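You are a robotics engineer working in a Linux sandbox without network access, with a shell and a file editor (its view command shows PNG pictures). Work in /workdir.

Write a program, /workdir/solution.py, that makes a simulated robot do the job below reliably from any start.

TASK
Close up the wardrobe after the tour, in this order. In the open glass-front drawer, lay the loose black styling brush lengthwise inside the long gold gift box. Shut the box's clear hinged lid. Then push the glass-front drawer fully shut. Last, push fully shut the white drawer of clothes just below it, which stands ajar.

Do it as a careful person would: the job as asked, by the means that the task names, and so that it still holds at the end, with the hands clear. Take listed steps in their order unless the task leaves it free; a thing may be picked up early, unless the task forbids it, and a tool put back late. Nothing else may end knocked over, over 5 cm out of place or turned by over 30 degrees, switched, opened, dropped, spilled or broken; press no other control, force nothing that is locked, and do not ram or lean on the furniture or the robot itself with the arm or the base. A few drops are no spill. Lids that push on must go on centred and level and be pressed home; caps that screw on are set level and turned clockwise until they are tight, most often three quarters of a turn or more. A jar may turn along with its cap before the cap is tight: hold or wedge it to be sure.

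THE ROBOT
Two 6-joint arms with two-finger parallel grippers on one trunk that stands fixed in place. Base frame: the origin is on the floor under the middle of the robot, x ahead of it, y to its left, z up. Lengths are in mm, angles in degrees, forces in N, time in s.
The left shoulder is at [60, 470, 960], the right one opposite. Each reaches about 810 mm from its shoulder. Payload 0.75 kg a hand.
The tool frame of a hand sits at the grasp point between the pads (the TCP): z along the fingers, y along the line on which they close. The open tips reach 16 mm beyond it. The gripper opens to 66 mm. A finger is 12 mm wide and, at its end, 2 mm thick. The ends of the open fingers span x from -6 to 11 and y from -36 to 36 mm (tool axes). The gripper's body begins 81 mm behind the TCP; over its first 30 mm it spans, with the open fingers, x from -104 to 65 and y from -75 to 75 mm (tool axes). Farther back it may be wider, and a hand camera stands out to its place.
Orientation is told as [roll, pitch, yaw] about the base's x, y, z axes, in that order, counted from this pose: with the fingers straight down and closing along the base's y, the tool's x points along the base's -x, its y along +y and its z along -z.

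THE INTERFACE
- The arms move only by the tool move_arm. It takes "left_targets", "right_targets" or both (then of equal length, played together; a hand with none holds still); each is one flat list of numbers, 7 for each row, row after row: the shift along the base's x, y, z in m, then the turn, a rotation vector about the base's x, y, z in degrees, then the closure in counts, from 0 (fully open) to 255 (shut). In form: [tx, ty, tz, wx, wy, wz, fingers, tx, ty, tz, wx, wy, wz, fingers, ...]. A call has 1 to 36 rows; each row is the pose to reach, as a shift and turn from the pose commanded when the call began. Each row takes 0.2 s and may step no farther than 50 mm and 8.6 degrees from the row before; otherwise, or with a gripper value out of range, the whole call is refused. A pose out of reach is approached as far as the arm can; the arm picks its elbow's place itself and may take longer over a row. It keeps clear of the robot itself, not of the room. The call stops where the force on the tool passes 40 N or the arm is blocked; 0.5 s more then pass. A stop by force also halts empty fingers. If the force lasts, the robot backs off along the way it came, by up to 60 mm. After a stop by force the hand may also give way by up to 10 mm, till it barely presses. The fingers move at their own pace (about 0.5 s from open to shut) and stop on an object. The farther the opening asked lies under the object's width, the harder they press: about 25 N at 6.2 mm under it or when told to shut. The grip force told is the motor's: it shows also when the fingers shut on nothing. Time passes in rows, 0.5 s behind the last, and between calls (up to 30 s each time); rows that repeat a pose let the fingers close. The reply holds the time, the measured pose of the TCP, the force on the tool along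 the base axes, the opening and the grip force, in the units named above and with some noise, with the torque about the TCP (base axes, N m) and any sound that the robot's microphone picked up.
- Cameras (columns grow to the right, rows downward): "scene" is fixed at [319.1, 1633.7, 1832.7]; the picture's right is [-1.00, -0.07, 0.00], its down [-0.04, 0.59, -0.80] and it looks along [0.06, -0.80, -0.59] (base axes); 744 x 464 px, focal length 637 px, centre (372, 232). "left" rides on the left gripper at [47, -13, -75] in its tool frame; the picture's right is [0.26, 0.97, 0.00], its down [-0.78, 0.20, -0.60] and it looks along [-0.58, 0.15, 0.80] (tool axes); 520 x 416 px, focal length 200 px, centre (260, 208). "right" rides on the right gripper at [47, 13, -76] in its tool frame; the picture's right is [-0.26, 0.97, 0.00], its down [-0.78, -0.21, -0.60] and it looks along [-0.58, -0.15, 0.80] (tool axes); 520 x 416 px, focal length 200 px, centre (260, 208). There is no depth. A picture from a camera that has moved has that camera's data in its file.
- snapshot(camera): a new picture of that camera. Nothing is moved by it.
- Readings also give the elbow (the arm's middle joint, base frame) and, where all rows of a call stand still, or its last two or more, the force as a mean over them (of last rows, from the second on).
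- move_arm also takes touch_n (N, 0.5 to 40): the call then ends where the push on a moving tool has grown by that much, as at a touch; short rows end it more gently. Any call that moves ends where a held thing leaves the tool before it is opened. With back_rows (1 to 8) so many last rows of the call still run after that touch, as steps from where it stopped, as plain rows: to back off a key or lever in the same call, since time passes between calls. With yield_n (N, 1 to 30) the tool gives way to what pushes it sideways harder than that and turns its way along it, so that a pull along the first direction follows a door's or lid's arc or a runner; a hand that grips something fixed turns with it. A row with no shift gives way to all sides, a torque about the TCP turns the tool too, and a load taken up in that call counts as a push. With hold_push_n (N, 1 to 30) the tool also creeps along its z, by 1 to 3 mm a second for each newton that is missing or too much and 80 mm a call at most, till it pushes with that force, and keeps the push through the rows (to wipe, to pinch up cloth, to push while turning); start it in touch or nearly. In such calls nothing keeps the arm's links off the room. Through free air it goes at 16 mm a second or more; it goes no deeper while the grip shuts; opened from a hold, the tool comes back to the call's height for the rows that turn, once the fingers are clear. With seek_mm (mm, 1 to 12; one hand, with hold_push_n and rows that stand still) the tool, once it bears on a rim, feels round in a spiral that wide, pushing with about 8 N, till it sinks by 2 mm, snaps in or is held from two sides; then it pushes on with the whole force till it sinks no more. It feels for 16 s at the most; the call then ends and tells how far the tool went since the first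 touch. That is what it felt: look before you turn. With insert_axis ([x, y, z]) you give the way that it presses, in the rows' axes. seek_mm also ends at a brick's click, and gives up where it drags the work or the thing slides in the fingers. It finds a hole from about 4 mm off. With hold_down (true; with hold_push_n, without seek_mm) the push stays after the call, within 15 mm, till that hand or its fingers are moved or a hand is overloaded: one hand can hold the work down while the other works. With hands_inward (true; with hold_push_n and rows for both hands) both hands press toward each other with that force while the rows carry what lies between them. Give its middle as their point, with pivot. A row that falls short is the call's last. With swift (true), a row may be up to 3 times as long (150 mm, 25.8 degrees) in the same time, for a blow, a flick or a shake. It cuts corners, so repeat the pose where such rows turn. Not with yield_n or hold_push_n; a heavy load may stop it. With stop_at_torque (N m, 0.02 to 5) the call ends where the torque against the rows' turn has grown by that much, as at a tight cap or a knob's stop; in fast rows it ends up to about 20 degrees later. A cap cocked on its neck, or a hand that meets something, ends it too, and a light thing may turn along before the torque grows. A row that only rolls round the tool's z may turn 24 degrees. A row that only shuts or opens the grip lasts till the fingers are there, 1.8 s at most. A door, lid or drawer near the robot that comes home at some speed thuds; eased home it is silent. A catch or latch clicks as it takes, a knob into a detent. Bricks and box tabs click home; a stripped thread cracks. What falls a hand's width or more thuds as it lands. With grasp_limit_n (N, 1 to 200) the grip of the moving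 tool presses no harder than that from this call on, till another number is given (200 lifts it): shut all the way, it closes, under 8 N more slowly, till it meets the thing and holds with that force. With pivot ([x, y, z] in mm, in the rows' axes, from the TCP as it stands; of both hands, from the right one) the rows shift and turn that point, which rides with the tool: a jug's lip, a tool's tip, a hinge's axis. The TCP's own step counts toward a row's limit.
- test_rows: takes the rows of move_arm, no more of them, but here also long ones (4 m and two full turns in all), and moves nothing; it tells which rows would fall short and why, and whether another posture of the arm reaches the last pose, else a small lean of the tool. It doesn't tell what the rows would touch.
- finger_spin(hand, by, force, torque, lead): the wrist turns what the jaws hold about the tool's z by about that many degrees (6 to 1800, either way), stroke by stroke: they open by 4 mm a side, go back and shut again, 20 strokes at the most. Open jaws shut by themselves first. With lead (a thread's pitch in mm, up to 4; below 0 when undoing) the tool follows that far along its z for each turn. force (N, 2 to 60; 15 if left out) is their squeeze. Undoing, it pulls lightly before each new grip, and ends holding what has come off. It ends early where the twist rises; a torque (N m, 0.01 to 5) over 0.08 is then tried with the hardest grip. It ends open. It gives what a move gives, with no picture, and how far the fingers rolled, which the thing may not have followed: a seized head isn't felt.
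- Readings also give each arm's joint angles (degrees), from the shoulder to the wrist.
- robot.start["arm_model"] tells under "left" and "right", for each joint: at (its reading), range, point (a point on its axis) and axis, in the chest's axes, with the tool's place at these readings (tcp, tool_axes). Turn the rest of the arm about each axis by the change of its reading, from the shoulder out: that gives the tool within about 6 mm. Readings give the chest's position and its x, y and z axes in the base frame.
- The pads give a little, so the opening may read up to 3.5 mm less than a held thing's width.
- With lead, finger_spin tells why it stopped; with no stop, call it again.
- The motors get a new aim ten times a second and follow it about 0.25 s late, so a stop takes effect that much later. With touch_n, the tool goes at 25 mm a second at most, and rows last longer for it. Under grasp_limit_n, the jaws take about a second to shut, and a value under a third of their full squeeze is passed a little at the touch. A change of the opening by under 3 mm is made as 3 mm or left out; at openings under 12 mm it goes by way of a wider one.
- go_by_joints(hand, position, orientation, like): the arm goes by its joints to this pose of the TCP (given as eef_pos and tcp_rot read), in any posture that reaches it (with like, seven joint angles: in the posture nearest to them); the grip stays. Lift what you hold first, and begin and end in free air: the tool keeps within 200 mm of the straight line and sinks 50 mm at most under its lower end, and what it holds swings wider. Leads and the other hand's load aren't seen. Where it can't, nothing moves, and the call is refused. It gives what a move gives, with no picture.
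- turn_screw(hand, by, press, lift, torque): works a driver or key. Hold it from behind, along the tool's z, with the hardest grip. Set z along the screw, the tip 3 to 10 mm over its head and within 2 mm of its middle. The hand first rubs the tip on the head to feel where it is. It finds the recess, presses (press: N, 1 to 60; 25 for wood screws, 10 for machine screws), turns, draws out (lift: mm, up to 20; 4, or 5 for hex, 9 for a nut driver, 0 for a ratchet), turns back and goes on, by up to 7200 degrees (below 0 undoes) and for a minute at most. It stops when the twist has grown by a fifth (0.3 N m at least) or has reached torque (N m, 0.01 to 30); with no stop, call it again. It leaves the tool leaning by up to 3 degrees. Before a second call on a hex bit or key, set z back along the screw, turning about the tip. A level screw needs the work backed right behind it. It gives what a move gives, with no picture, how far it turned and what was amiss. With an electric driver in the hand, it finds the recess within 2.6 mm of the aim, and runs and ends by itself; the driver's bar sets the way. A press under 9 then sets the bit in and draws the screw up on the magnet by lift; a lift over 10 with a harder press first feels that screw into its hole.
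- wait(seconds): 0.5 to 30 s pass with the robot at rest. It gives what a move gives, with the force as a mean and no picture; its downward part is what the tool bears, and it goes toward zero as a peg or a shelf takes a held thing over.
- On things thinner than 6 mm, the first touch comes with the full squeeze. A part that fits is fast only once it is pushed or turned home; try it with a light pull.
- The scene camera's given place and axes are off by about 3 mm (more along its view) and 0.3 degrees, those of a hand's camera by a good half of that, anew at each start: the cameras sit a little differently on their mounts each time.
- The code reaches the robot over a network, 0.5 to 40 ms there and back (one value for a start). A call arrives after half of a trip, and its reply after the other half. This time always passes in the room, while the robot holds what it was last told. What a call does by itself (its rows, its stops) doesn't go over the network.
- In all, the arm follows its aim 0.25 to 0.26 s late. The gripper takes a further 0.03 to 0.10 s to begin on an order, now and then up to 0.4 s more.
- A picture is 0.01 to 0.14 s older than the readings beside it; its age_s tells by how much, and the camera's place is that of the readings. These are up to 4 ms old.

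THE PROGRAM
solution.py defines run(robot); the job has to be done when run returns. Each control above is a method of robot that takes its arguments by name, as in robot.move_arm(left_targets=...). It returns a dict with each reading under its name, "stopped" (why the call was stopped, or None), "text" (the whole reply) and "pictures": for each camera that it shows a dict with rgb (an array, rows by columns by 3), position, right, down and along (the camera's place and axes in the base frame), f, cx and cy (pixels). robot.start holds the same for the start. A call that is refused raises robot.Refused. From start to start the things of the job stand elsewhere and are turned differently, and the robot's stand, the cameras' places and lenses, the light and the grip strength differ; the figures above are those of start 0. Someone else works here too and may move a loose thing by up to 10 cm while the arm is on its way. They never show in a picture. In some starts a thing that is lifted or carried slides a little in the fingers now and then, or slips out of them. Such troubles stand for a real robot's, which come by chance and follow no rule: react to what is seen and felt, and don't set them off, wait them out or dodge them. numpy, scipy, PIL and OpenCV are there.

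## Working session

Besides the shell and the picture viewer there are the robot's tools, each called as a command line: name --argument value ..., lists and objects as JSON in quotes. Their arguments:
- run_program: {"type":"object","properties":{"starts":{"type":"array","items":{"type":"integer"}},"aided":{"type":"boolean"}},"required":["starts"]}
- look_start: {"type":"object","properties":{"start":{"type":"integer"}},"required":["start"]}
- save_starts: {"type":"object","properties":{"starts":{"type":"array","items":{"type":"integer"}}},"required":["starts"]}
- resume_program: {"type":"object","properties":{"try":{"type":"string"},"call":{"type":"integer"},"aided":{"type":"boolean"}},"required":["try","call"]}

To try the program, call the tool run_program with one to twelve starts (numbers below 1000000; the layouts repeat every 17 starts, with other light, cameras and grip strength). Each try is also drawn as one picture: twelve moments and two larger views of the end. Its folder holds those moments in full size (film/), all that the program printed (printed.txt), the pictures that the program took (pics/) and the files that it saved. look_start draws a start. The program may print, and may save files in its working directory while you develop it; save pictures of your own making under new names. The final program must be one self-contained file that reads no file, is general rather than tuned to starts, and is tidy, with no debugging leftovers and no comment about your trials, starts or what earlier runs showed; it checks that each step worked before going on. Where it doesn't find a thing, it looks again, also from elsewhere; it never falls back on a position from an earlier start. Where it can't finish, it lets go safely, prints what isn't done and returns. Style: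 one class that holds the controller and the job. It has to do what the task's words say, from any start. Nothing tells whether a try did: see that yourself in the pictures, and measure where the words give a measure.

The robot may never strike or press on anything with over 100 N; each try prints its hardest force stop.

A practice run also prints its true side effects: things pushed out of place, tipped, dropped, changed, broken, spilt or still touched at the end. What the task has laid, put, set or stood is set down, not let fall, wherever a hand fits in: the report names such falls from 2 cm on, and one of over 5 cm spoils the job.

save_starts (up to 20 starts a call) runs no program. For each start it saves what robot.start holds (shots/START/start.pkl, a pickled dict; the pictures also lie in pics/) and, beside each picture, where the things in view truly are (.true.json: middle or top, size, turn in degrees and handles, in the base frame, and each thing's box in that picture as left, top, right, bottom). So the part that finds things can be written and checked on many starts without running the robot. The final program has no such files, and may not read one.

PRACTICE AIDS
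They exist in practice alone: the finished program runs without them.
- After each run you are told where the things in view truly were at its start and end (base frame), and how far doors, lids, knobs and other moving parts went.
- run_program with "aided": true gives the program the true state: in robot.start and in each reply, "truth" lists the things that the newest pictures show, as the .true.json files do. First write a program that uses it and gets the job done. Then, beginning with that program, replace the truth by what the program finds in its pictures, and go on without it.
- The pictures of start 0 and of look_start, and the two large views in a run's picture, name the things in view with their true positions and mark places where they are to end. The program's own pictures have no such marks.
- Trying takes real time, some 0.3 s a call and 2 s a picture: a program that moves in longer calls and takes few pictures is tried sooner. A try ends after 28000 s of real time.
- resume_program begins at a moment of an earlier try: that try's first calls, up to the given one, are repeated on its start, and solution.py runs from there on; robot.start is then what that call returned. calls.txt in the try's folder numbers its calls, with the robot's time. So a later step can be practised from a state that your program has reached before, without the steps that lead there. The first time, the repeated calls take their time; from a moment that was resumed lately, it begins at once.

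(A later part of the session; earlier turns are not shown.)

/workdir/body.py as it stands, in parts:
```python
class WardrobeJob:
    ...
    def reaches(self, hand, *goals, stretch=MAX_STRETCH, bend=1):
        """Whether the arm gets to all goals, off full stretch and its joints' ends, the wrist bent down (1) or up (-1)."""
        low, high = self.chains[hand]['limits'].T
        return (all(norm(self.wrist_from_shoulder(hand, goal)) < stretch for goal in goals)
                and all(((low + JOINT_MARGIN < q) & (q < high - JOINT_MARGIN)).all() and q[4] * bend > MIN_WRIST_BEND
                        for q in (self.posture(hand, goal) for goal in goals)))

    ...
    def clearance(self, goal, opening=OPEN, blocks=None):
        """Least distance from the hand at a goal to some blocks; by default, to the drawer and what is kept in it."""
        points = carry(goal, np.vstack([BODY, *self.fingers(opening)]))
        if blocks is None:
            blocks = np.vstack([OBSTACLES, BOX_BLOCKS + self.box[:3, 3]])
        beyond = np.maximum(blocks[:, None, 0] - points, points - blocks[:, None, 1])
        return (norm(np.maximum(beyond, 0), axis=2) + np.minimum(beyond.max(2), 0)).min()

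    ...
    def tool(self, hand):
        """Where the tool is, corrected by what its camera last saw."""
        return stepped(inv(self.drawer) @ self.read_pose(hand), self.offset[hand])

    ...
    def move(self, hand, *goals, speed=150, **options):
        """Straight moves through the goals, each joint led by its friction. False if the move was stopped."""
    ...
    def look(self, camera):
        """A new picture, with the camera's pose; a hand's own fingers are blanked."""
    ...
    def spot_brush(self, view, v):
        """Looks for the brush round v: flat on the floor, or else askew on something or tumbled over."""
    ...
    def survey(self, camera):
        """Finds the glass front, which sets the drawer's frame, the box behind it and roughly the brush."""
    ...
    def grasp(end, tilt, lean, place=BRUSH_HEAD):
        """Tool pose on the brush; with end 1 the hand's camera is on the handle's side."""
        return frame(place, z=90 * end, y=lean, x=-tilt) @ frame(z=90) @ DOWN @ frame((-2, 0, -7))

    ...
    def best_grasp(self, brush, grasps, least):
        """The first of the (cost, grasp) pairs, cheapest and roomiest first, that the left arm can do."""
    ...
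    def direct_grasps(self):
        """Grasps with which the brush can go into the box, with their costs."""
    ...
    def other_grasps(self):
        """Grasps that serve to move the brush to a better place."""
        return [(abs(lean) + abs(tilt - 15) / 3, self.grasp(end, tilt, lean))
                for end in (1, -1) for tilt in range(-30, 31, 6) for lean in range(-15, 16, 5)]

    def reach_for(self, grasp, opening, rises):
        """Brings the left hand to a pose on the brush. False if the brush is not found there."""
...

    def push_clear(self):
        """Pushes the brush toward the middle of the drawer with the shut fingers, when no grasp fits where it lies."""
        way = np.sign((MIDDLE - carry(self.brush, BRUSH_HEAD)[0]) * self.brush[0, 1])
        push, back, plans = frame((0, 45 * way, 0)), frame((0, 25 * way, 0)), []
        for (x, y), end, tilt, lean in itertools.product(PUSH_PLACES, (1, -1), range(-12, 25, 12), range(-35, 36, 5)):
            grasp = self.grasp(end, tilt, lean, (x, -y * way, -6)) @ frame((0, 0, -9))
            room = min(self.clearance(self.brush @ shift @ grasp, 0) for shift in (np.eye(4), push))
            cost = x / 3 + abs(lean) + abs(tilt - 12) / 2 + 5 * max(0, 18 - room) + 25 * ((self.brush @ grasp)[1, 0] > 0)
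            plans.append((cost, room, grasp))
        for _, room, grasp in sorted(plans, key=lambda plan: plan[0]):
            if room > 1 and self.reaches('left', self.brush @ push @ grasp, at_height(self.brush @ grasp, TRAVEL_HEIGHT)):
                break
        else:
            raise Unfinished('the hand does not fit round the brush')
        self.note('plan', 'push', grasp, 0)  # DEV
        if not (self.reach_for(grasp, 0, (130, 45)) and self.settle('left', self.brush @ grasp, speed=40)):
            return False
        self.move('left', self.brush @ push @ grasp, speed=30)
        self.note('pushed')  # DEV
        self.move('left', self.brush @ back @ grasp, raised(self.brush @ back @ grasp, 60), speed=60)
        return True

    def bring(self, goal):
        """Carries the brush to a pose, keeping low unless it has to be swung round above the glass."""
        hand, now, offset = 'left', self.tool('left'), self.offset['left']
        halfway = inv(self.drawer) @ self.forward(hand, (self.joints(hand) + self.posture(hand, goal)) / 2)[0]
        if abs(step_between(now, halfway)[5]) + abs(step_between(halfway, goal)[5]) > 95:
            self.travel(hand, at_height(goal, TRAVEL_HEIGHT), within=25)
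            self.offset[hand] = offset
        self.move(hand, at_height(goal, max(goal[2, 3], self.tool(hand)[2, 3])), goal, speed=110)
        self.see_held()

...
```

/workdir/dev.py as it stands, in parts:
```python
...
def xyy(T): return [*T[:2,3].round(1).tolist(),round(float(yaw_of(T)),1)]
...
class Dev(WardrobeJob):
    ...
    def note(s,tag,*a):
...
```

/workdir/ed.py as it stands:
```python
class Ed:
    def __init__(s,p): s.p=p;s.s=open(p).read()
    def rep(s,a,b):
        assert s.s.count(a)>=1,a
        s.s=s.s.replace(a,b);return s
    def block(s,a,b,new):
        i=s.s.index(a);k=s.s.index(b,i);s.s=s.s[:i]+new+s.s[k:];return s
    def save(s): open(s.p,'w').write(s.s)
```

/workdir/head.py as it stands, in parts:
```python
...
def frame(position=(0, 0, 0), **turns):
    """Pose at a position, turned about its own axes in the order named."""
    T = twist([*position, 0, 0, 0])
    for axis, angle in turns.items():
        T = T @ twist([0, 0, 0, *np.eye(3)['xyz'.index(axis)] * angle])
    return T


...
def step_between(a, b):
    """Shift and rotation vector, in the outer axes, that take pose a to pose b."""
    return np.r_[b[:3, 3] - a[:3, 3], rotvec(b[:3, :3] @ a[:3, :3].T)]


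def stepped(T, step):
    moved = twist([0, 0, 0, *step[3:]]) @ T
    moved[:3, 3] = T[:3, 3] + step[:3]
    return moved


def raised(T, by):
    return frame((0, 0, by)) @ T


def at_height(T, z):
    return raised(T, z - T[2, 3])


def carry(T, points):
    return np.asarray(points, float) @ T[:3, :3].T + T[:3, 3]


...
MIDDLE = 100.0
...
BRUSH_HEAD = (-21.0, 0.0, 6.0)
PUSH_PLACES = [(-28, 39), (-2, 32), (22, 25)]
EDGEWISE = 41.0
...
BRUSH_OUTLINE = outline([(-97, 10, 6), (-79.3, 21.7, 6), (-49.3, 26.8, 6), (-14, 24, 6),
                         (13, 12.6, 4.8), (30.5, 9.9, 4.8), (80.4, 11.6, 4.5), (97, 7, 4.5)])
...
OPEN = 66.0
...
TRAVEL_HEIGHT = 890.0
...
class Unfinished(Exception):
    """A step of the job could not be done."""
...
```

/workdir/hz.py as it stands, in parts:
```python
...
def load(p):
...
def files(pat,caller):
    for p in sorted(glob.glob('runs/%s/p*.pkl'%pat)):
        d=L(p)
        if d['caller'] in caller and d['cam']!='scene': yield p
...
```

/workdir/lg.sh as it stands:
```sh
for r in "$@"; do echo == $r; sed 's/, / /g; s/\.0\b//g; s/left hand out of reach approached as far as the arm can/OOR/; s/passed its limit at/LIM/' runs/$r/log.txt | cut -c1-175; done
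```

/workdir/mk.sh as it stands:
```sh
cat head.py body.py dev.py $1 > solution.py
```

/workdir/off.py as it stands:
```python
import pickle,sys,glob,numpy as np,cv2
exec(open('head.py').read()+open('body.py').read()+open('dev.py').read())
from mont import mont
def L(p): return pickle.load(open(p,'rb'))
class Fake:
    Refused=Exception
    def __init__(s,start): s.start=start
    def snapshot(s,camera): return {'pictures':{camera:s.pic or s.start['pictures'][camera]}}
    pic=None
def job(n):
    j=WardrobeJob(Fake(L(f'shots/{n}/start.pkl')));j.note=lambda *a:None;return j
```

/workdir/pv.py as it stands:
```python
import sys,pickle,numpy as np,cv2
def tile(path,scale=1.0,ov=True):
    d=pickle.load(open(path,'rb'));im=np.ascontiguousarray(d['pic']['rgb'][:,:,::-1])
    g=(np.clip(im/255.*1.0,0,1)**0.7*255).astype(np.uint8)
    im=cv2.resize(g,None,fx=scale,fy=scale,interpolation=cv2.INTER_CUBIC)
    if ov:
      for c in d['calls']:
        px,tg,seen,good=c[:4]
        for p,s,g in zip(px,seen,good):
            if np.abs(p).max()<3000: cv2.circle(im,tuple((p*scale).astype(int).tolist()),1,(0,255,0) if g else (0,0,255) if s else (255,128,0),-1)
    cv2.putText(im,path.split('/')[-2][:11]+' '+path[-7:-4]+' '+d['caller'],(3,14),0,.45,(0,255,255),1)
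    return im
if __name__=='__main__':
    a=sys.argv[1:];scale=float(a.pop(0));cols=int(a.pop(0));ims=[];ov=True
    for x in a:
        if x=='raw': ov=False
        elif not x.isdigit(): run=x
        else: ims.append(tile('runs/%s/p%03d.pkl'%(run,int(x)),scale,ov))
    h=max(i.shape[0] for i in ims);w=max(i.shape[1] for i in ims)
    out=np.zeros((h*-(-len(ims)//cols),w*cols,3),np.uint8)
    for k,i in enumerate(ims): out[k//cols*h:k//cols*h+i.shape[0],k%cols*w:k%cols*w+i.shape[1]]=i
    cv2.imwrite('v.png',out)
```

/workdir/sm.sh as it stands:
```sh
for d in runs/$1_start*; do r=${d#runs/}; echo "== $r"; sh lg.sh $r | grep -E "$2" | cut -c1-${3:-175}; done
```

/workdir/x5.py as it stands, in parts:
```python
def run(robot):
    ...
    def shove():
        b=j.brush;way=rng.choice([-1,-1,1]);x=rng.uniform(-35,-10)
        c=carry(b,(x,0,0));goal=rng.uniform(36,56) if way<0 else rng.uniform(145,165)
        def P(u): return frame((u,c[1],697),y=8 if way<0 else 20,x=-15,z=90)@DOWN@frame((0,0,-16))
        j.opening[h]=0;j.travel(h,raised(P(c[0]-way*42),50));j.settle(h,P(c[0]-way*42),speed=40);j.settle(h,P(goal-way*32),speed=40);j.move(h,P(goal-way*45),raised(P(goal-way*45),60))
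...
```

run_program --starts '[30,36,42,44]' --aided true

```text
start 30: the program ran to its end; ended at 93 s after 83 calls; force stops 1, the hardest at 40 N; side effects: none; picture: runs/028_start30/film.png
truly, at the start (base frame, mm): styling brush middle [354.0, 492.0, 705.0], turned 125.0 degrees; gift box middle [313.0, 78.0, 717.0], turned -92.0 degrees; gift box lid middle [376.0, 74.0, 794.0], turned to 110.0 degrees (shut 0.0, open 130.0); glass-front drawer middle [545.0, 403.0, 709.0], slid to 360.0 (shut 0.0, open 420.0); mascara tube middle [320.0, 205.0, 694.0], turned -91.0 degrees; headphones middle [575.0, 56.0, 722.0], turned -92.0 degrees; battery case middle [498.0, 269.0, 728.0], turned -91.0 degrees; microphone case middle [555.0, 613.0, 781.0], turned -88.0 degrees; rolled socks middle [700.0, 447.0, 905.0], turned -91.0 degrees; rolled belt middle [703.0, 266.0, 899.0], turned -92.0 degrees; rolled socks middle [704.0, 557.0, 905.0], turned -98.0 degrees; memory card case middle [433.0, 687.0, 708.0], turned -92.0 degrees
truly, at the end (base frame, mm): styling brush middle [416.0, 475.0, 705.0], turned 83.0 degrees; gift box middle [363.0, 75.0, 717.0], turned -91.0 degrees; gift box lid middle [441.0, 72.0, 786.0], turned to 130.0 degrees (shut 0.0, open 130.0); glass-front drawer middle [564.0, 402.0, 709.0], slid to 340.6 (shut 0.0, open 420.0); sweater drawer middle [777.0, 394.0, 523.0], slid to 90.0 (shut 0.0, open 420.0); microphone case middle [579.0, 613.0, 781.0], turned -87.0 degrees; memory card case middle [452.0, 686.0, 708.0], turned -92.0 degrees; battery case middle [517.0, 269.0, 728.0], turned -91.0 degrees; mascara tube middle [339.0, 204.0, 694.0], turned -91.0 degrees; rolled socks middle [700.0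, 447.0, 905.0], turned -91.0 degrees; rolled socks middle [704.0, 557.0, 905.0], turned -98.0 degrees; ring light case middle [649.0, 617.0, 723.0], turned -91.0 degrees; filter wallet middle [362.0, 783.0, 689.0], turned -92.0 degrees; rolled belt middle [703.0, 266.0, 899.0], turned -92.0 degrees; rolled socks middle [708.0, 667.0, 905.0], turned -105.0 degrees; power bank middle [462.0, 823.0, 728.0], turned -92.0 degrees
truly, parts that move: gift box lid turns from 0 (shut) to 130 (open) degrees: 110 at the start, 110 to 130 on the way, 130 at the end; glass-front drawer slides from 0 (shut) to 420 (open) mm: 360 at the start, 340.6 to 360 on the way, 340.6 at the end; sweater drawer slides from 0 (shut) to 420 (open) mm: 90 at the start, 90 to 90 on the way, 90 at the end
->  -1 x -19 t-0 l0 r17 | D -1 x -16 t25 l-3 r22
shove [151  67  85] 0 Unfinished('the hand does not fit round the brush')

start 36: the program ran to its end; ended at 143 s after 109 calls; force stops 0; side effects: none; picture: runs/028_start36/film.png
truly, at the start (base frame, mm): styling brush middle [335.0, 258.0, 705.0], turned 132.0 degrees; gift box middle [356.0, -124.0, 717.0], turned -85.0 degrees; gift box lid middle [419.0, -119.0, 794.0], turned to 110.0 degrees (shut 0.0, open 130.0); glass-front drawer middle [544.0, 228.0, 709.0], slid to 360.0 (shut 0.0, open 420.0); mascara tube middle [346.0, 3.0, 694.0], turned -84.0 degrees; headphones middle [618.0, -112.0, 722.0], turned -85.0 degrees; battery case middle [514.0, 90.0, 728.0], turned -84.0 degrees; rolled socks middle [692.0, 292.0, 905.0], turned -84.0 degrees; rolled belt middle [718.0, 113.0, 899.0], turned -85.0 degrees; microphone case middle [528.0, 437.0, 781.0], turned -81.0 degrees
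truly, at the end (base frame, mm): styling brush middle [291.0, 297.0, 705.0], turned 100.0 degrees; gift box middle [391.0, -119.0, 717.0], turned -86.0 degrees; gift box lid middle [469.0, -115.0, 786.0], turned to 130.0 degrees (shut 0.0, open 130.0); glass-front drawer middle [544.0, 228.0, 709.0], slid to 360.0 (shut 0.0, open 420.0); sweater drawer middle [775.0, 249.0, 523.0], slid to 90.0 (shut 0.0, open 420.0); microphone case middle [528.0, 437.0, 781.0], turned -81.0 degrees; memory card case middle [397.0, 496.0, 708.0], turned -85.0 degrees; battery case middle [514.0, 90.0, 728.0], turned -84.0 degrees; ring light case middle [597.0, 449.0, 723.0], turned -85.0 degrees; rolled socks middle [692.0, 292.0, 905.0], turned -84.0 degrees; rolled socks middle [682.0, 401.0, 905.0], turned -91.0 degrees; filter wallet middle [295.0, 580.0, 689.0], turned -85.0 degrees; mascara tube middle [346.0, 3.0, 694.0], turned -84.0 degrees; power bank middle [389.0, 633.0, 728.0], turned -85.0 degrees; rolled socks middle [672.0, 511.0, 905.0], turned -98.0 degrees; rolled belt middle [718.0, 113.0, 899.0], turned -85.0 degrees
truly, parts that move: gift box lid turns from 0 (shut) to 130 (open) degrees: 110 at the start, 110 to 130 on the way, 130 at the end; glass-front drawer slides from 0 (shut) to 420 (open) mm: 360 at the start, 360 to 360 on the way, 360 at the end; sweater drawer slides from 0 (shut) to 420 (open) mm: 90 at the start, 90 to 90 on the way, 90 at the end
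->  -1 x -20 t-6 l5 r19 | D 1 x -26 t30 l-0 r16
shove [37 92 95] 0 Unfinished('the hand does not fit round the brush')

start 42: the program ran to its end; ended at 75 s after 60 calls; force stops 0; side effects: none; picture: runs/028_start42/film.png
truly, at the start (base frame, mm): styling brush middle [322.0, 278.0, 705.0], turned -94.0 degrees; gift box middle [326.0, -100.0, 717.0], turned -88.0 degrees; gift box lid middle [389.0, -98.0, 794.0], turned to 110.0 degrees (shut 0.0, open 130.0); glass-front drawer middle [531.0, 243.0, 709.0], slid to 360.0 (shut 0.0, open 420.0); mascara tube middle [323.0, 27.0, 694.0], turned -87.0 degrees; headphones middle [589.0, -100.0, 722.0], turned -88.0 degrees; battery case middle [494.0, 106.0, 728.0], turned -87.0 degrees; rolled socks middle [682.0, 299.0, 905.0], turned -87.0 degrees; microphone case middle [524.0, 453.0, 781.0], turned -84.0 degrees; rolled socks middle [677.0, 409.0, 905.0], turned -94.0 degrees; rolled belt middle [699.0, 120.0, 899.0], turned -87.0 degrees
truly, at the end (base frame, mm): styling brush middle [419.0, 284.0, 705.0], turned -82.0 degrees; gift box middle [392.0, -96.0, 717.0], turned -88.0 degrees; gift box lid middle [470.0, -95.0, 786.0], turned to 130.0 degrees (shut 0.0, open 130.0); glass-front drawer middle [565.0, 244.0, 709.0], slid to 325.7 (shut 0.0, open 420.0); sweater drawer middle [762.0, 253.0, 523.0], slid to 90.0 (shut 0.0, open 420.0); microphone case middle [563.0, 455.0, 781.0], turned -83.0 degrees; memory card case middle [431.0, 519.0, 708.0], turned -88.0 degrees; battery case middle [529.0, 108.0, 728.0], turned -87.0 degrees; rolled socks middle [682.0, 299.0, 905.0], turned -87.0 degrees; rolled socks middle [677.0, 409.0, 905.0], turned -94.0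 degrees; mascara tube middle [357.0, 29.0, 694.0], turned -87.0 degrees; ring light case middle [633.0, 464.0, 723.0], turned -87.0 degrees; filter wallet middle [333.0, 607.0, 689.0], turned -88.0 degrees; rolled belt middle [699.0, 120.0, 899.0], turned -87.0 degrees; rolled socks middle [672.0, 519.0, 905.0], turned -101.0 degrees; power bank middle [429.0, 656.0, 728.0], turned -88.0 degrees
truly, parts that move: gift box lid turns from 0 (shut) to 130 (open) degrees: 110 at the start, 110 to 130 on the way, 130 at the end; glass-front drawer slides from 0 (shut) to 420 (open) mm: 360 at the start, 325.7 to 360 on the way, 325.7 at the end; sweater drawer slides from 0 (shut) to 420 (open) mm: 90 at the start, 90 to 90 on the way, 90 at the end
-> D 1 x -26 t25 l9 r17
shove [172  46 -85] 0 Unfinished('the hand does not fit round the brush')

start 44: the program ran to its end; ended at 129 s after 114 calls; force stops 0; side effects: none; picture: runs/028_start44/film.png
truly, at the start (base frame, mm): styling brush middle [340.0, 281.0, 705.0], turned -112.0 degrees; gift box middle [317.0, -89.0, 717.0], turned -87.0 degrees; gift box lid middle [381.0, -87.0, 794.0], turned to 110.0 degrees (shut 0.0, open 130.0); glass-front drawer middle [519.0, 255.0, 709.0], slid to 360.0 (shut 0.0, open 420.0); rolled socks middle [670.0, 313.0, 905.0], turned -86.0 degrees; battery case middle [484.0, 118.0, 728.0], turned -86.0 degrees; rolled belt middle [689.0, 133.0, 899.0], turned -87.0 degrees; mascara tube middle [313.0, 38.0, 694.0], turned -86.0 degrees; rolled socks middle [664.0, 423.0, 905.0], turned -93.0 degrees; microphone case middle [511.0, 465.0, 781.0], turned -83.0 degrees; headphones middle [580.0, -87.0, 722.0], turned -87.0 degrees
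truly, at the end (base frame, mm): styling brush middle [290.0, 306.0, 705.0], turned -83.0 degrees; gift box middle [353.0, -88.0, 717.0], turned -86.0 degrees; gift box lid middle [431.0, -84.0, 786.0], turned to 130.0 degrees (shut 0.0, open 130.0); glass-front drawer middle [519.0, 255.0, 709.0], slid to 360.0 (shut 0.0, open 420.0); sweater drawer middle [751.0, 267.0, 523.0], slid to 90.0 (shut 0.0, open 420.0); microphone case middle [511.0, 465.0, 781.0], turned -83.0 degrees; memory card case middle [383.0, 528.0, 708.0], turned -87.0 degrees; battery case middle [484.0, 118.0, 728.0], turned -86.0 degrees; rolled socks middle [670.0, 313.0, 905.0], turned -86.0 degrees; ring light case middle [581.0, 473.0, 723.0], turned -87.0 degrees; rolled socks middle [664.0, 423.0, 905.0], turned -93.0 degrees; mascara tube middle [313.0, 38.0, 694.0], turned -86.0 degrees; filter wallet middle [284.0, 616.0, 689.0], turned -87.0 degrees; rolled belt middle [689.0, 133.0, 899.0], turned -87.0 degrees; rolled socks middle [658.0, 533.0, 905.0], turned -100.0 degrees; camera middle [647.0, 161.0, 730.0], turned -77.0 degrees
truly, parts that move: gift box lid turns from 0 (shut) to 130 (open) degrees: 110 at the start, 110 to 130 on the way, 130 at the end; glass-front drawer slides from 0 (shut) to 420 (open) mm: 360 at the start, 360 to 360 on the way, 360 at the end; sweater drawer slides from 0 (shut) to 420 (open) mm: 90 at the start, 90 to 90 on the way, 90 at the end
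-> D 1 x -25 t20 l-9 r13
shove [ 73  11 -66] 0 ->  1 x -21 t-18 l15 r9 | D 1 x -26 t25 l-0 r20
shove [ 55  63 -86] 0 Unfinished('the hand does not fit round the brush')
```

```bash
cd /workdir && for s in 30 36 42 44; do sh lg.sh 028_start$s | grep -A2 "=====" | tail -2; done; cat > t5.py <<'E'
from hz import *
for r in ('028_start44','028_start36','028_start30'):
    p=list(files(r,('find_brush',)))[-1];j,d=load(p);j.note=lambda *a:None
    j.spot_brush(j.look('left'),j.tool('left')[1,3]);self=j
    way = np.sign((MIDDLE - carry(self.brush, BRUSH_HEAD)[0]) * self.brush[0, 1]);push=frame((0,45*way,0));print(xyy(j.brush),way)
    for x,y in PUSH_PLACES[2:]:
      for end in (1,-1):
        o=[]
        for lean in range(-35,36,10):
            g=self.grasp(end, 12, lean, (x, -y * way, -6)) @ frame((0, 0, -9))
            o.append('%3d/%3d/%d'%(j.clearance(j.brush@g,0),j.clearance(j.brush@push@g,0),j.reaches('left',j.brush@push@g,at_height(j.brush@g,TRAVEL_HEIGHT))))
        print(x,end,o)
E
python t5.py
```

```text
 19 l brush z886 sc 0.75 gl 0.023 sh 0.97 [160.1 56.2 90.6] true [150.7 67.4 85] off [-1.3 -1.5 -4 1.6 2.1 2] 
Traceback (most recent call last):
LIE 0.61 0.70
 24 l brush z885 sc 0.62 gl 0.060 sh 0.73 [32.1 83.4 96.3] true [36.6 91.9 94.8] off [-3 -2 -4.8 0.5 -0.4 -1.5] 
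LIE 0.44 0.39
 14 l brush z885 sc 0.49 gl 0.018 sh 0.90 [174 56.3 -90.1] true [172.3 46.1 -84.6] off [0.1 0.3 -5.7 0.3 0.8 1] z 692 p 5 r -0 tz 705 t0
LIE 0.63 0.65
 27 l brush z890 sc 0.64 gl 0.054 sh 0.68 [51.5 69 -85.7] true [55.4 63 -86] off [6.5 1.4 -1.6 0.7 -0.6 1.6] 
[51.9, 68.5, -85.3] 1.0
22 1 ['-97/-62/0', '-83/-49/0', '-72/-35/0', '-57/-18/0', '-43/  0/1', '-27/ 17/1', ' -8/  4/1', ' 11/-10/1']
22 -1 [' 12/-11/1', '  0/  0/1', '-20/ 14/1', '-36/  4/1', '-52/-14/1', '-65/-33/1', '-80/-49/1', '-91/-61/1']
[32.1, 83.5, 96.3] -1.0
22 1 [' -6/  5/1', '-23/ 19/1', '-33/  0/1', '-44/-19/1', '-57/-36/1', '-72/-50/1', '-90/-67/1', '-104/-80/1']
22 -1 ['-109/-85/0', '-90/-69/0', '-72/-57/0', '-57/-42/0', '-45/-25/1', '-37/ -7/1', '-26/ 10/1', '-13/  7/1']
[160.1, 56.1, 90.6] 1.0
22 1 ['-36/-30/1', '-32/-14/1', '-26/  3/1', '-20/ 18/1', '-13/ 21/1', ' -6/ 21/0', '  0/ 16/0', '  0/  0/0']
22 -1 ['  0/  0/0', '  0/ 16/0', ' -5/ 21/1', '-12/ 18/1', '-22/  2/1', '-27/-13/1', '-32/-30/1', '-35/-33/1']
```

```bash
cd /workdir && python - <<'E'
from ed import Ed
e=Ed('body.py')
e.block("    def push_clear(self):","    def bring(",'''    def plan_push(self, way):
        """A pose astride the brush's neck with one fingertip just beside it, and the opening for that."""
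        plans = []
        for end, tilt, lean in itertools.product((1, -1), range(-24, 25, 12), range(-28, 29, 4)):
            opening = min(OPEN, 950 / max(abs(lean), 1))
            beside = self.grasp(end, tilt, lean, BESIDE_NECK * (1, -way, 1))
            grasp = beside @ frame((0, way * np.sign(beside[1, 1]) * opening / 2, -9))
            poses = [self.brush @ frame((0, way * by, 0)) @ grasp for by in (0, PUSH)]
            room = min(self.clearance(pose, opening) for pose in poses)
            cost = abs(lean) + abs(tilt - 12) / 2 + 5 * max(0, 18 - room) + 25 * (poses[0][1, 0] > 0)
            plans.append((cost, room, poses, grasp, opening))
        for _, room, poses, grasp, opening in sorted(plans, key=lambda plan: plan[0]):
            if room > 0 and self.reaches('left', *poses, at_height(poses[0], TRAVEL_HEIGHT)):
                return grasp, opening
        raise Unfinished('the hand does not fit round the brush')

    def push_clear(self):
        """Pushes the brush's neck toward the middle of the drawer, for want of room to grasp the brush as it lies."""
        way = 1 if (MIDDLE - carry(self.brush, BRUSH_HEAD)[0]) * self.brush[0, 1] > 0 else -1
        grasp, opening = self.plan_push(way)
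        self.note('plan', 'push', grasp, opening)  # DEV
        if not self.reach_for(grasp, opening, (130, 45, 0)):
            return False
        pushed, back = (self.brush @ frame((0, way * by, 0)) @ grasp for by in (PUSH, PUSH - 5))
        self.move('left', pushed, speed=30)
        self.note('pushed')  # DEV
        self.move('left', back, raised(back, 60), speed=60)
        return True

''').save()
h=Ed('head.py').rep("PUSH_PLACES = [(-28, 39), (-2, 32), (22, 25)]","BESIDE_NECK = np.array([19.0, 18.0, 1.0])\nPUSH = 38.0").save()
E
sh mk.sh x5.py; cat > t5.py <<'E'
from off import *
import time
for n in map(int,sys.argv[1:]):
    j=job(n);j.survey('scene');j.box[0,3]=95
    dg=j.direct_grasps();og=j.other_grasps();print('layout',n,xyy(j.brush))
    for v,yaw in itertools.product((-40,140),(-110,-90,-70,80,100)):
        row=[]
        for u in (36,42,50,60,70,130,140,150,160):
            b=frame((u,v,705),z=yaw);o=carry(b,BRUSH_OUTLINE);s=''
            if o[:,0].min()<13 or o[:,0].max()>190: row.append('.');continue
            for k in range(3):
                g=j.best_grasp(b,dg,12);k='D'
                if g is None: g=j.best_grasp(b,og,9);k='h'
                if g is not None: s+='%s%.0f'%(k,j.clearance(b@g));break
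                j.brush=b;way=1 if (MIDDLE - carry(b, BRUSH_HEAD)[0]) * b[0, 1] > 0 else -1
                try: g,op=j.plan_push(way)
                except Unfinished: s+='NONE';break
                s+='p%.0f'%j.clearance(b@g,op)
                b=b@frame((-50,0,0),z=25*way)@frame((50,0,0));o=carry(b,BRUSH_OUTLINE)
                b[0,3]+=max(0,14-o[:,0].min())-max(0,o[:,0].max()-189)
            row.append(s)
        print('%4d %4d'%(v,yaw),' '.join(r.rjust(9) for r in row))
E
python t5.py 2 13
```

```text
layout 2 [81.0, 58.0, 126.0]
 -40 -110         .         .         .       D15       D13       h13     p3h20         .         .
 -40  -90         .   p2p8h22     p8h12    p11h17       h16       h16     p6h15     p3h13   p0p3h23
 -40  -70         .         .         .         .       h13       h15       h12     p4h14         .
 -40   80         .         .     p5h17     p5h14       h16       h16       h11      p2h9   p2p5h12
 -40  100         .   p3p2h15     p0h15       h13       h17       h12     p5h16     p3h14         .
 140 -110         .         .         .       h15       h19       h15     p8h20         .         .
 140  -90         .   p4p8h19     p8h12    p10h17       h16       h12    p10h15      p3h9  p2p11h21
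 140  -70         .         .         .         .       h13       h13     p5h16     p4h11         .
 140   80         .         .    p12h17     p5h19       h16       D13        h9   p2p8h15   p4p8h10
 140  100         .   p2p8h15     p4h16       h13       D15        h9     p9h11  p3p12h19         .
layout 13 [93.0, 90.0, 126.0]
 -40 -110         .         .         .       D16       D15       h15     p3D13         .         .
 -40  -90         .   p2p6h16     p8D12    p11D15       h16       h11     p6D17     p3D13   p2p3h23
 -40  -70         .         .         .         .       D12       D18       h10     p5h11         .
 -40   80         .         .     p5D14     p5D14       h16       D17       h11   p2p8D15   p5p5h10
 -40  100         .   p3p2D17     p0D13       h13       D14     p7D17  p5p14h15  p3p12h15         .
 140 -110         .         .         .       D14       D15     p6D13     p8D13         .         .
 140  -90         .   p4p8h20     p8D12    p10D17       h16       h15    p10D14   p3p6h17  p2p11h17
 140  -70         .         .         .         .       D12       D17       D14        h9         .
 140   80         .         .    p12D14     p5D14       h16       D17     p4D19     p0D12   p2p8D15
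 140  100         .   p2p8D17     p4h16       h13       D16       h14     p9D17     p3D16         .
```

```bash
cd /workdir && python - <<'E'
from ed import Ed
e=Ed('body.py')
e.block("    def plan_push(self","    def bring(",'''    def plan_push(self):
        """Poses astride the brush's neck, at the start and the end of one fingertip's push, and the opening for them."""
        way = 1 if (MIDDLE - carry(self.brush, BRUSH_HEAD)[0]) * self.brush[0, 1] > 0 else -1
        plans = []
        for end, tilt, lean in itertools.product((1, -1), range(-24, 25, 12), range(-28, 29, 4)):
            opening = min(OPEN, 950 / max(abs(lean), 1))
            stroke = [self.grasp(end, tilt, lean * share, BESIDE_NECK * (1, -way, 1) + (0, way * by, 0))
                      @ frame((0, -way * end * opening / 2, -9)) for by, share in ((0, 1), (PUSH, 0.35))]
            poses = [self.brush @ pose for pose in stroke]
            room = min(self.clearance(pose, opening) for pose in poses)
            cost = abs(lean) + abs(tilt - 12) / 2 + 5 * max(0, 18 - room) + 25 * (poses[0][1, 0] > 0)
            plans.append((cost, room, poses, stroke, opening))
        for _, room, poses, stroke, opening in sorted(plans, key=lambda plan: plan[0]):
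            if room > 0 and self.reaches('left', *poses, at_height(poses[0], TRAVEL_HEIGHT)):
                return *stroke, opening
        raise Unfinished('the hand does not fit round the brush')

    def push_clear(self):
        """Pushes the brush's neck toward the middle of the drawer, for want of room to grasp the brush as it lies."""
        start, end, opening = self.plan_push()
        self.note('plan', 'push', start, opening)  # DEV
        if not self.reach_for(start, opening, (130, 45, 0)):
            return False
        back = self.brush @ stepped(end, step_between(end, start) / 7)
        self.move('left', self.brush @ end, back, speed=30)
        self.note('pushed')  # DEV
        self.move('left', raised(self.tool('left'), 60), speed=60)
        return True

''').save()
x=Ed('t5.py').rep("g,op=j.plan_push(way)","g,_,op=j.plan_push();assert abs(g[1,3])<20").save()
E
sh mk.sh x5.py; python t5.py 2
```

```text
layout 2 [81.0, 58.0, 126.0]
 -40 -110         .         .         .       D15       D13       h13     p7h20         .         .
 -40  -90         .  p8p12h22    p13h12    p15h17       h16       h16     p6h15    p13h13   p3p6h23
 -40  -70         .         .         .         .       h13       h15       h12     p1h14         .
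 -40   80         .         .    p12h17    p12h14       h16       h16       h11     p13h9   p5p5h12
 -40  100         .  p5p11h15    p12h15       h13       h17       h12     p6h16     p7h14         .
 140 -110         .         .         .       h15       h19       h15     p6h20         .         .
 140  -90         .  p8p12h19    p13h12    p15h17       h16       h12    p10h15     p12h9   p8p8h21
 140  -70         .         .         .         .       h13       h13     p8h16     p8h11         .
 140   80         .         .    p12h17    p14h19       h16       D13        h9  p11p5h15   p5p8h10
 140  100         .   p5p9h15    p12h16       h13       D15        h9     p7h11  p12p9h19         .
```

```bash
cd /workdir && sed -i 's/rng.uniform(145,165)/rng.uniform(128,148)/; s/y=8 if way<0 else 20/y=8 if way<0 else 10/' x5.py && sh mk.sh x5.py
```

```text
(no output)
```

run_program --starts '[30,36,42,44]' --aided true

```text
start 30: the program ran to its end; ended at 138 s after 126 calls; force stops 0; side effects: none; picture: runs/029_start30/film.png
truly, at the start (base frame, mm): styling brush middle [354.0, 492.0, 705.0], turned 125.0 degrees; gift box middle [313.0, 78.0, 717.0], turned -92.0 degrees; gift box lid middle [376.0, 74.0, 794.0], turned to 110.0 degrees (shut 0.0, open 130.0); glass-front drawer middle [545.0, 403.0, 709.0], slid to 360.0 (shut 0.0, open 420.0); mascara tube middle [320.0, 205.0, 694.0], turned -91.0 degrees; headphones middle [575.0, 56.0, 722.0], turned -92.0 degrees; battery case middle [498.0, 269.0, 728.0], turned -91.0 degrees; microphone case middle [555.0, 613.0, 781.0], turned -88.0 degrees; rolled socks middle [700.0, 447.0, 905.0], turned -91.0 degrees; rolled belt middle [703.0, 266.0, 899.0], turned -92.0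 degrees; rolled socks middle [704.0, 557.0, 905.0], turned -98.0 degrees; memory card case middle [433.0, 687.0, 708.0], turned -92.0 degrees
truly, at the end (base frame, mm): styling brush middle [294.0, 481.0, 705.0], turned 93.0 degrees; gift box middle [336.0, 77.0, 717.0], turned -92.0 degrees; gift box lid middle [414.0, 73.0, 786.0], turned to 130.0 degrees (shut 0.0, open 130.0); glass-front drawer middle [537.0, 403.0, 709.0], slid to 367.8 (shut 0.0, open 420.0); sweater drawer middle [777.0, 394.0, 523.0], slid to 90.0 (shut 0.0, open 420.0); microphone case middle [548.0, 613.0, 781.0], turned -88.0 degrees; memory card case middle [425.0, 687.0, 708.0], turned -92.0 degrees; battery case middle [490.0, 270.0, 728.0], turned -91.0 degrees; mascara tube middle [312.0, 205.0, 694.0], turned -91.0 degrees; ring light case middle [618.0, 615.0, 723.0], turned -92.0 degrees; rolled socks middle [700.0, 447.0, 905.0], turned -91.0 degrees; rolled socks middle [704.0, 557.0, 905.0], turned -98.0 degrees; filter wallet middle [335.0, 784.0, 689.0], turned -92.0 degrees; power bank middle [434.0, 824.0, 728.0], turned -92.0 degrees; camera middle [656.0, 299.0, 730.0], turned -82.0 degrees; rolled belt middle [703.0, 266.0, 899.0], turned -92.0 degrees
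truly, parts that move: gift box lid turns from 0 (shut) to 130 (open) degrees: 110 at the start, 110 to 130 on the way, 130 at the end; glass-front drawer slides from 0 (shut) to 420 (open) mm: 360 at the start, 360 to 367.8 on the way, 367.8 at the end; sweater drawer slides from 0 (shut) to 420 (open) mm: 90 at the start, 90 to 90 on the way, 90 at the end
->  -1 x -20 t-6 l0 r21 | D -1 x -16 t30 l-9 r19
shove [128  72  86] 0 -> push end -1 x 24 t12 l-0 r8 | D -1 x -16 t30 l-0 r17
shove [29 69 95] 0 Unfinished('the hand does not fit round the brush')

start 36: the program ran to its end; ended at 112 s after 88 calls; force stops 0; side effects: none; picture: runs/029_start36/film.png
truly, at the start (base frame, mm): styling brush middle [335.0, 258.0, 705.0], turned 132.0 degrees; gift box middle [356.0, -124.0, 717.0], turned -85.0 degrees; gift box lid middle [419.0, -119.0, 794.0], turned to 110.0 degrees (shut 0.0, open 130.0); glass-front drawer middle [544.0, 228.0, 709.0], slid to 360.0 (shut 0.0, open 420.0); mascara tube middle [346.0, 3.0, 694.0], turned -84.0 degrees; headphones middle [618.0, -112.0, 722.0], turned -85.0 degrees; battery case middle [514.0, 90.0, 728.0], turned -84.0 degrees; rolled socks middle [692.0, 292.0, 905.0], turned -84.0 degrees; rolled belt middle [718.0, 113.0, 899.0], turned -85.0 degrees; microphone case middle [528.0, 437.0, 781.0], turned -81.0 degrees
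truly, at the end (base frame, mm): styling brush middle [297.0, 262.0, 705.0], turned 101.0 degrees; gift box middle [382.0, -122.0, 717.0], turned -85.0 degrees; gift box lid middle [459.0, -116.0, 786.0], turned to 130.0 degrees (shut 0.0, open 130.0); glass-front drawer middle [544.0, 228.0, 709.0], slid to 360.0 (shut 0.0, open 420.0); sweater drawer middle [775.0, 249.0, 523.0], slid to 90.0 (shut 0.0, open 420.0); microphone case middle [528.0, 437.0, 781.0], turned -81.0 degrees; battery case middle [514.0, 90.0, 728.0], turned -84.0 degrees; memory card case middle [397.0, 496.0, 708.0], turned -85.0 degrees; mascara tube middle [346.0, 3.0, 694.0], turned -84.0 degrees; rolled socks middle [692.0, 292.0, 905.0], turned -84.0 degrees; ring light case middle [597.0, 449.0, 723.0], turned -85.0 degrees; rolled socks middle [682.0, 401.0, 905.0], turned -91.0 degrees; filter wallet middle [295.0, 580.0, 689.0], turned -85.0 degrees; rolled belt middle [718.0, 113.0, 899.0], turned -85.0 degrees; camera middle [675.0, 140.0, 730.0], turned -75.0 degrees; power bank middle [389.0, 633.0, 728.0], turned -85.0 degrees
truly, parts that move: gift box lid turns from 0 (shut) to 130 (open) degrees: 110 at the start, 110 to 130 on the way, 130 at the end; glass-front drawer slides from 0 (shut) to 420 (open) mm: 360 at the start, 360 to 360 on the way, 360 at the end; sweater drawer slides from 0 (shut) to 420 (open) mm: 90 at the start, 90 to 90 on the way, 90 at the end
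->  -1 x -20 t-6 l5 r18 | D 1 x -26 t30 l3 r15
shove [39 56 96] 0 Unfinished('the hand does not fit round the brush')

start 42: the program ran to its end; ended at 314 s after 272 calls; force stops 0; side effects: none; picture: runs/029_start42/film.png
truly, at the start (base frame, mm): styling brush middle [322.0, 278.0, 705.0], turned -94.0 degrees; gift box middle [326.0, -100.0, 717.0], turned -88.0 degrees; gift box lid middle [389.0, -98.0, 794.0], turned to 110.0 degrees (shut 0.0, open 130.0); glass-front drawer middle [531.0, 243.0, 709.0], slid to 360.0 (shut 0.0, open 420.0); mascara tube middle [323.0, 27.0, 694.0], turned -87.0 degrees; headphones middle [589.0, -100.0, 722.0], turned -88.0 degrees; battery case middle [494.0, 106.0, 728.0], turned -87.0 degrees; rolled socks middle [682.0, 299.0, 905.0], turned -87.0 degrees; microphone case middle [524.0, 453.0, 781.0], turned -84.0 degrees; rolled socks middle [677.0, 409.0, 905.0], turned -94.0 degrees; rolled belt middle [699.0, 120.0, 899.0], turned -87.0 degrees
truly, at the end (base frame, mm): styling brush middle [352.0, 285.0, 705.0], turned -82.0 degrees; gift box middle [357.0, -98.0, 717.0], turned -88.0 degrees; gift box lid middle [435.0, -96.0, 786.0], turned to 130.0 degrees (shut 0.0, open 130.0); glass-front drawer middle [531.0, 243.0, 709.0], slid to 360.0 (shut 0.0, open 420.0); sweater drawer middle [762.0, 253.0, 523.0], slid to 90.0 (shut 0.0, open 420.0); microphone case middle [524.0, 453.0, 781.0], turned -84.0 degrees; memory card case middle [396.0, 517.0, 708.0], turned -88.0 degrees; battery case middle [494.0, 106.0, 728.0], turned -87.0 degrees; mascara tube middle [323.0, 27.0, 694.0], turned -87.0 degrees; ring light case middle [594.0, 461.0, 723.0], turned -88.0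 degrees; rolled socks middle [682.0, 299.0, 905.0], turned -87.0 degrees; rolled socks middle [677.0, 409.0, 905.0], turned -94.0 degrees; camera middle [658.0, 148.0, 730.0], turned -78.0 degrees; rolled socks middle [672.0, 519.0, 905.0], turned -101.0 degrees; rolled belt middle [699.0, 120.0, 899.0], turned -87.0 degrees
truly, parts that move: gift box lid turns from 0 (shut) to 130 (open) degrees: 110 at the start, 110 to 130 on the way, 130 at the end; glass-front drawer slides from 0 (shut) to 420 (open) mm: 360 at the start, 360 to 360 on the way, 360 at the end; sweater drawer slides from 0 (shut) to 420 (open) mm: 90 at the start, 90 to 90 on the way, 90 at the end
-> D 1 x -26 t25 l9 r17
shove [ 141   42 -101] 0 -> push end 1 x 14 t12 l-0 r4 | D -1 x -16 t30 l-6 r16
shove [106 -58 -87] 0 -> D 1 x -26 t25 l-0 r20
shove [143 -33 -96] 0 -> push end 1 x 14 t12 l-8 r8 | D -1 x -16 t30 l-0 r16
noside side [ 97  48 -87] 0 -> D 1 x -26 t30 l-0 r18
shove [ 73  47 -71] 0 -> D -1 x -15 t35 l-9 r13
noside side [101  57 -86] 0 -> D 1 x -26 t30 l-0 r18

start 44: the program ran to its end; ended at 218 s after 161 calls; force stops 0; side effects: none; picture: runs/029_start44/film.png
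truly, at the start (base frame, mm): styling brush middle [340.0, 281.0, 705.0], turned -112.0 degrees; gift box middle [317.0, -89.0, 717.0], turned -87.0 degrees; gift box lid middle [381.0, -87.0, 794.0], turned to 110.0 degrees (shut 0.0, open 130.0); glass-front drawer middle [519.0, 255.0, 709.0], slid to 360.0 (shut 0.0, open 420.0); rolled socks middle [670.0, 313.0, 905.0], turned -86.0 degrees; battery case middle [484.0, 118.0, 728.0], turned -86.0 degrees; rolled belt middle [689.0, 133.0, 899.0], turned -87.0 degrees; mascara tube middle [313.0, 38.0, 694.0], turned -86.0 degrees; rolled socks middle [664.0, 423.0, 905.0], turned -93.0 degrees; microphone case middle [511.0, 465.0, 781.0], turned -83.0 degrees; headphones middle [580.0, -87.0, 722.0], turned -87.0 degrees
truly, at the end (base frame, mm): styling brush middle [278.0, 352.0, 705.0], turned -92.0 degrees; gift box middle [346.0, -89.0, 717.0], turned -87.0 degrees; gift box lid middle [423.0, -86.0, 786.0], turned to 130.0 degrees (shut 0.0, open 130.0); glass-front drawer middle [519.0, 255.0, 709.0], slid to 360.0 (shut 0.0, open 420.0); sweater drawer middle [751.0, 267.0, 523.0], slid to 90.0 (shut 0.0, open 420.0); microphone case middle [511.0, 465.0, 781.0], turned -83.0 degrees; filter wallet middle [284.0, 616.0, 689.0], turned -87.0 degrees; battery case middle [484.0, 118.0, 728.0], turned -86.0 degrees; mascara tube middle [313.0, 38.0, 694.0], turned -86.0 degrees; ring light case middle [581.0, 473.0, 723.0], turned -87.0 degrees; rolled socks middle [670.0, 313.0, 905.0], turned -86.0 degrees; rolled socks middle [664.0, 423.0, 905.0], turned -93.0 degrees; rolled socks middle [658.0, 533.0, 905.0], turned -100.0 degrees; camera middle [647.0, 161.0, 730.0], turned -77.0 degrees
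truly, parts that move: gift box lid turns from 0 (shut) to 130 (open) degrees: 110 at the start, 110 to 130 on the way, 130 at the end; glass-front drawer slides from 0 (shut) to 420 (open) mm: 360 at the start, 360 to 360 on the way, 360 at the end; sweater drawer slides from 0 (shut) to 420 (open) mm: 90 at the start, 90 to 90 on the way, 90 at the end
-> D 1 x -25 t20 l-9 r13 | D -1 x -16 t25 l-9 r19
shove [ 71  89 -70] 0 -> push end 1 x 14 t12 l16 r12 | D -1 x -16 t25 l9 r13
shove [ 46 110 -95] 0 Unfinished('the brush could not be picked up')
```

```bash
cd /workdir && cat > tl.sh <<'E'
n=$1; shift
for r in "$@"; do sh lg.sh $r | tac | sed '/=====/q' | tac | sed -E 's/box \[[^]]*\] t[0-9]+ lid [0-9.]+ //; s/ q \[[^]]*\]//' | grep -vE "^(  File|    [a-z]|Trace)" | head -$n | cut -c1-150; done
E
sh tl.sh 5 029_start30 029_start36; sh tl.sh 16 029_start44; sh sm.sh 029 pushed | cut -c1-170
```

```text
===== shove
LIE 0.66 0.77
 30 l brush z879 sc 0.67 gl 0.041 sh 0.80 [34.5 49.3 96.6] true [28.6 69.1 95] off [-8.9 -1.1 -6.3 0.7 0.7 -1.4] 
         ~~~~~~~~~~~~~^^
           ~~~~~~~~~~~~~~~^^
===== shove
LIE 0.58 0.76
 20 l brush z885 sc 0.63 gl 0.057 sh 0.77 [33.1 47.4 100.9] true [39.3 56.5 95.8] off [-0.4 -0.7 -1 -0.1 -0.8 -1.3] 
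         ~~~~~~~~~~~~~^^
           ~~~~~~~~~~~~~~~^^
===== shove
LIE 0.64 0.67
 27 l brush z889 sc 0.64 gl 0.055 sh 0.68 [42 112.6 -95.9] true [45.9 109.6 -95] off [7.8 1.4 -1.6 0.8 -0.7 1.7] 
PLAN direct push end 1 x 14 tilt 12 lean 24 room 6
 28 l brush z842 sc 0.31 gl 0.030 sh 0.24 False true [45.9 109.6 -95] off [0 0 0 0 0 0] 
PLAN direct push end 1 x 14 tilt 12 lean 24 room 6
 29 l brush z842 sc 0.31 gl 0.031 sh 0.27 False true [45.9 109.6 -95] off [0 0 0 0 0 0] 
LIE 0.62 0.65
 30 l brush z888 sc 0.62 gl 0.054 sh 0.68 [40.7 111.8 -95.3] true [45.9 109.6 -95] off [7.3 1.4 -1.4 1 -0.5 2.2] 
PLAN direct push end 1 x 14 tilt 12 lean 24 room 5
 31 l brush z842 sc 0.31 gl 0.029 sh 0.31 False true [45.9 109.6 -95] off [0 0 0 0 0 0] 
PLAN direct push end 1 x 14 tilt 12 lean 24 room 5
 32 l brush z842 sc 0.31 gl 0.030 sh 0.30 False true [45.9 109.6 -95] off [0 0 0 0 0 0] 
LIE 0.63 0.66
 33 l brush z885 sc 0.64 gl 0.059 sh 0.65 [40.2 112.3 -95.7] true [45.9 109.6 -95] off [6.7 2 -3 1 -0.5 2.1] 
PLAN direct push end 1 x 14 tilt 12 lean 24 room 4
== 029_start30
  > pushed 96.4 [91.7 84.9 721.4] F [-11.2 -1.9 6.6] w 66 q [28 26 29] box [92.8 -333.9 0] t0 lid 130 brush [102.8 63.7 106 705] t0
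== 029_start36
== 029_start42
  > pushed 82.5 [85.4 52.5 722.1] F [-11.3 3.3 6] w 65.6 q [29 30 21] box [92.9 -332.7 -0.6] t0 lid 130 brush [116.7 56.6 -124.6 705] t0
  > pushed 186.7 [92.3 -31.2 718.2] F [-8.1 6.6 4.9] w 66 q [34 19 19] box [92.9 -332.7 -0.6] t0 lid 130 brush [118.1 -22.5 -121.6 705] t0
== 029_start44
  > pushed 107.8 [114.7 92.2 717.9] F [-9.7 2.5 4.9] w 58.9 q [30 37 27] box [90.4 -334.4 -0] t0 lid 130 brush [90.5 101.2 -45 705] t0
```

```bash
cd /workdir && python pv.py 1 3 029_start44 27 28 029_start36 20
```

```text
(no output)
```

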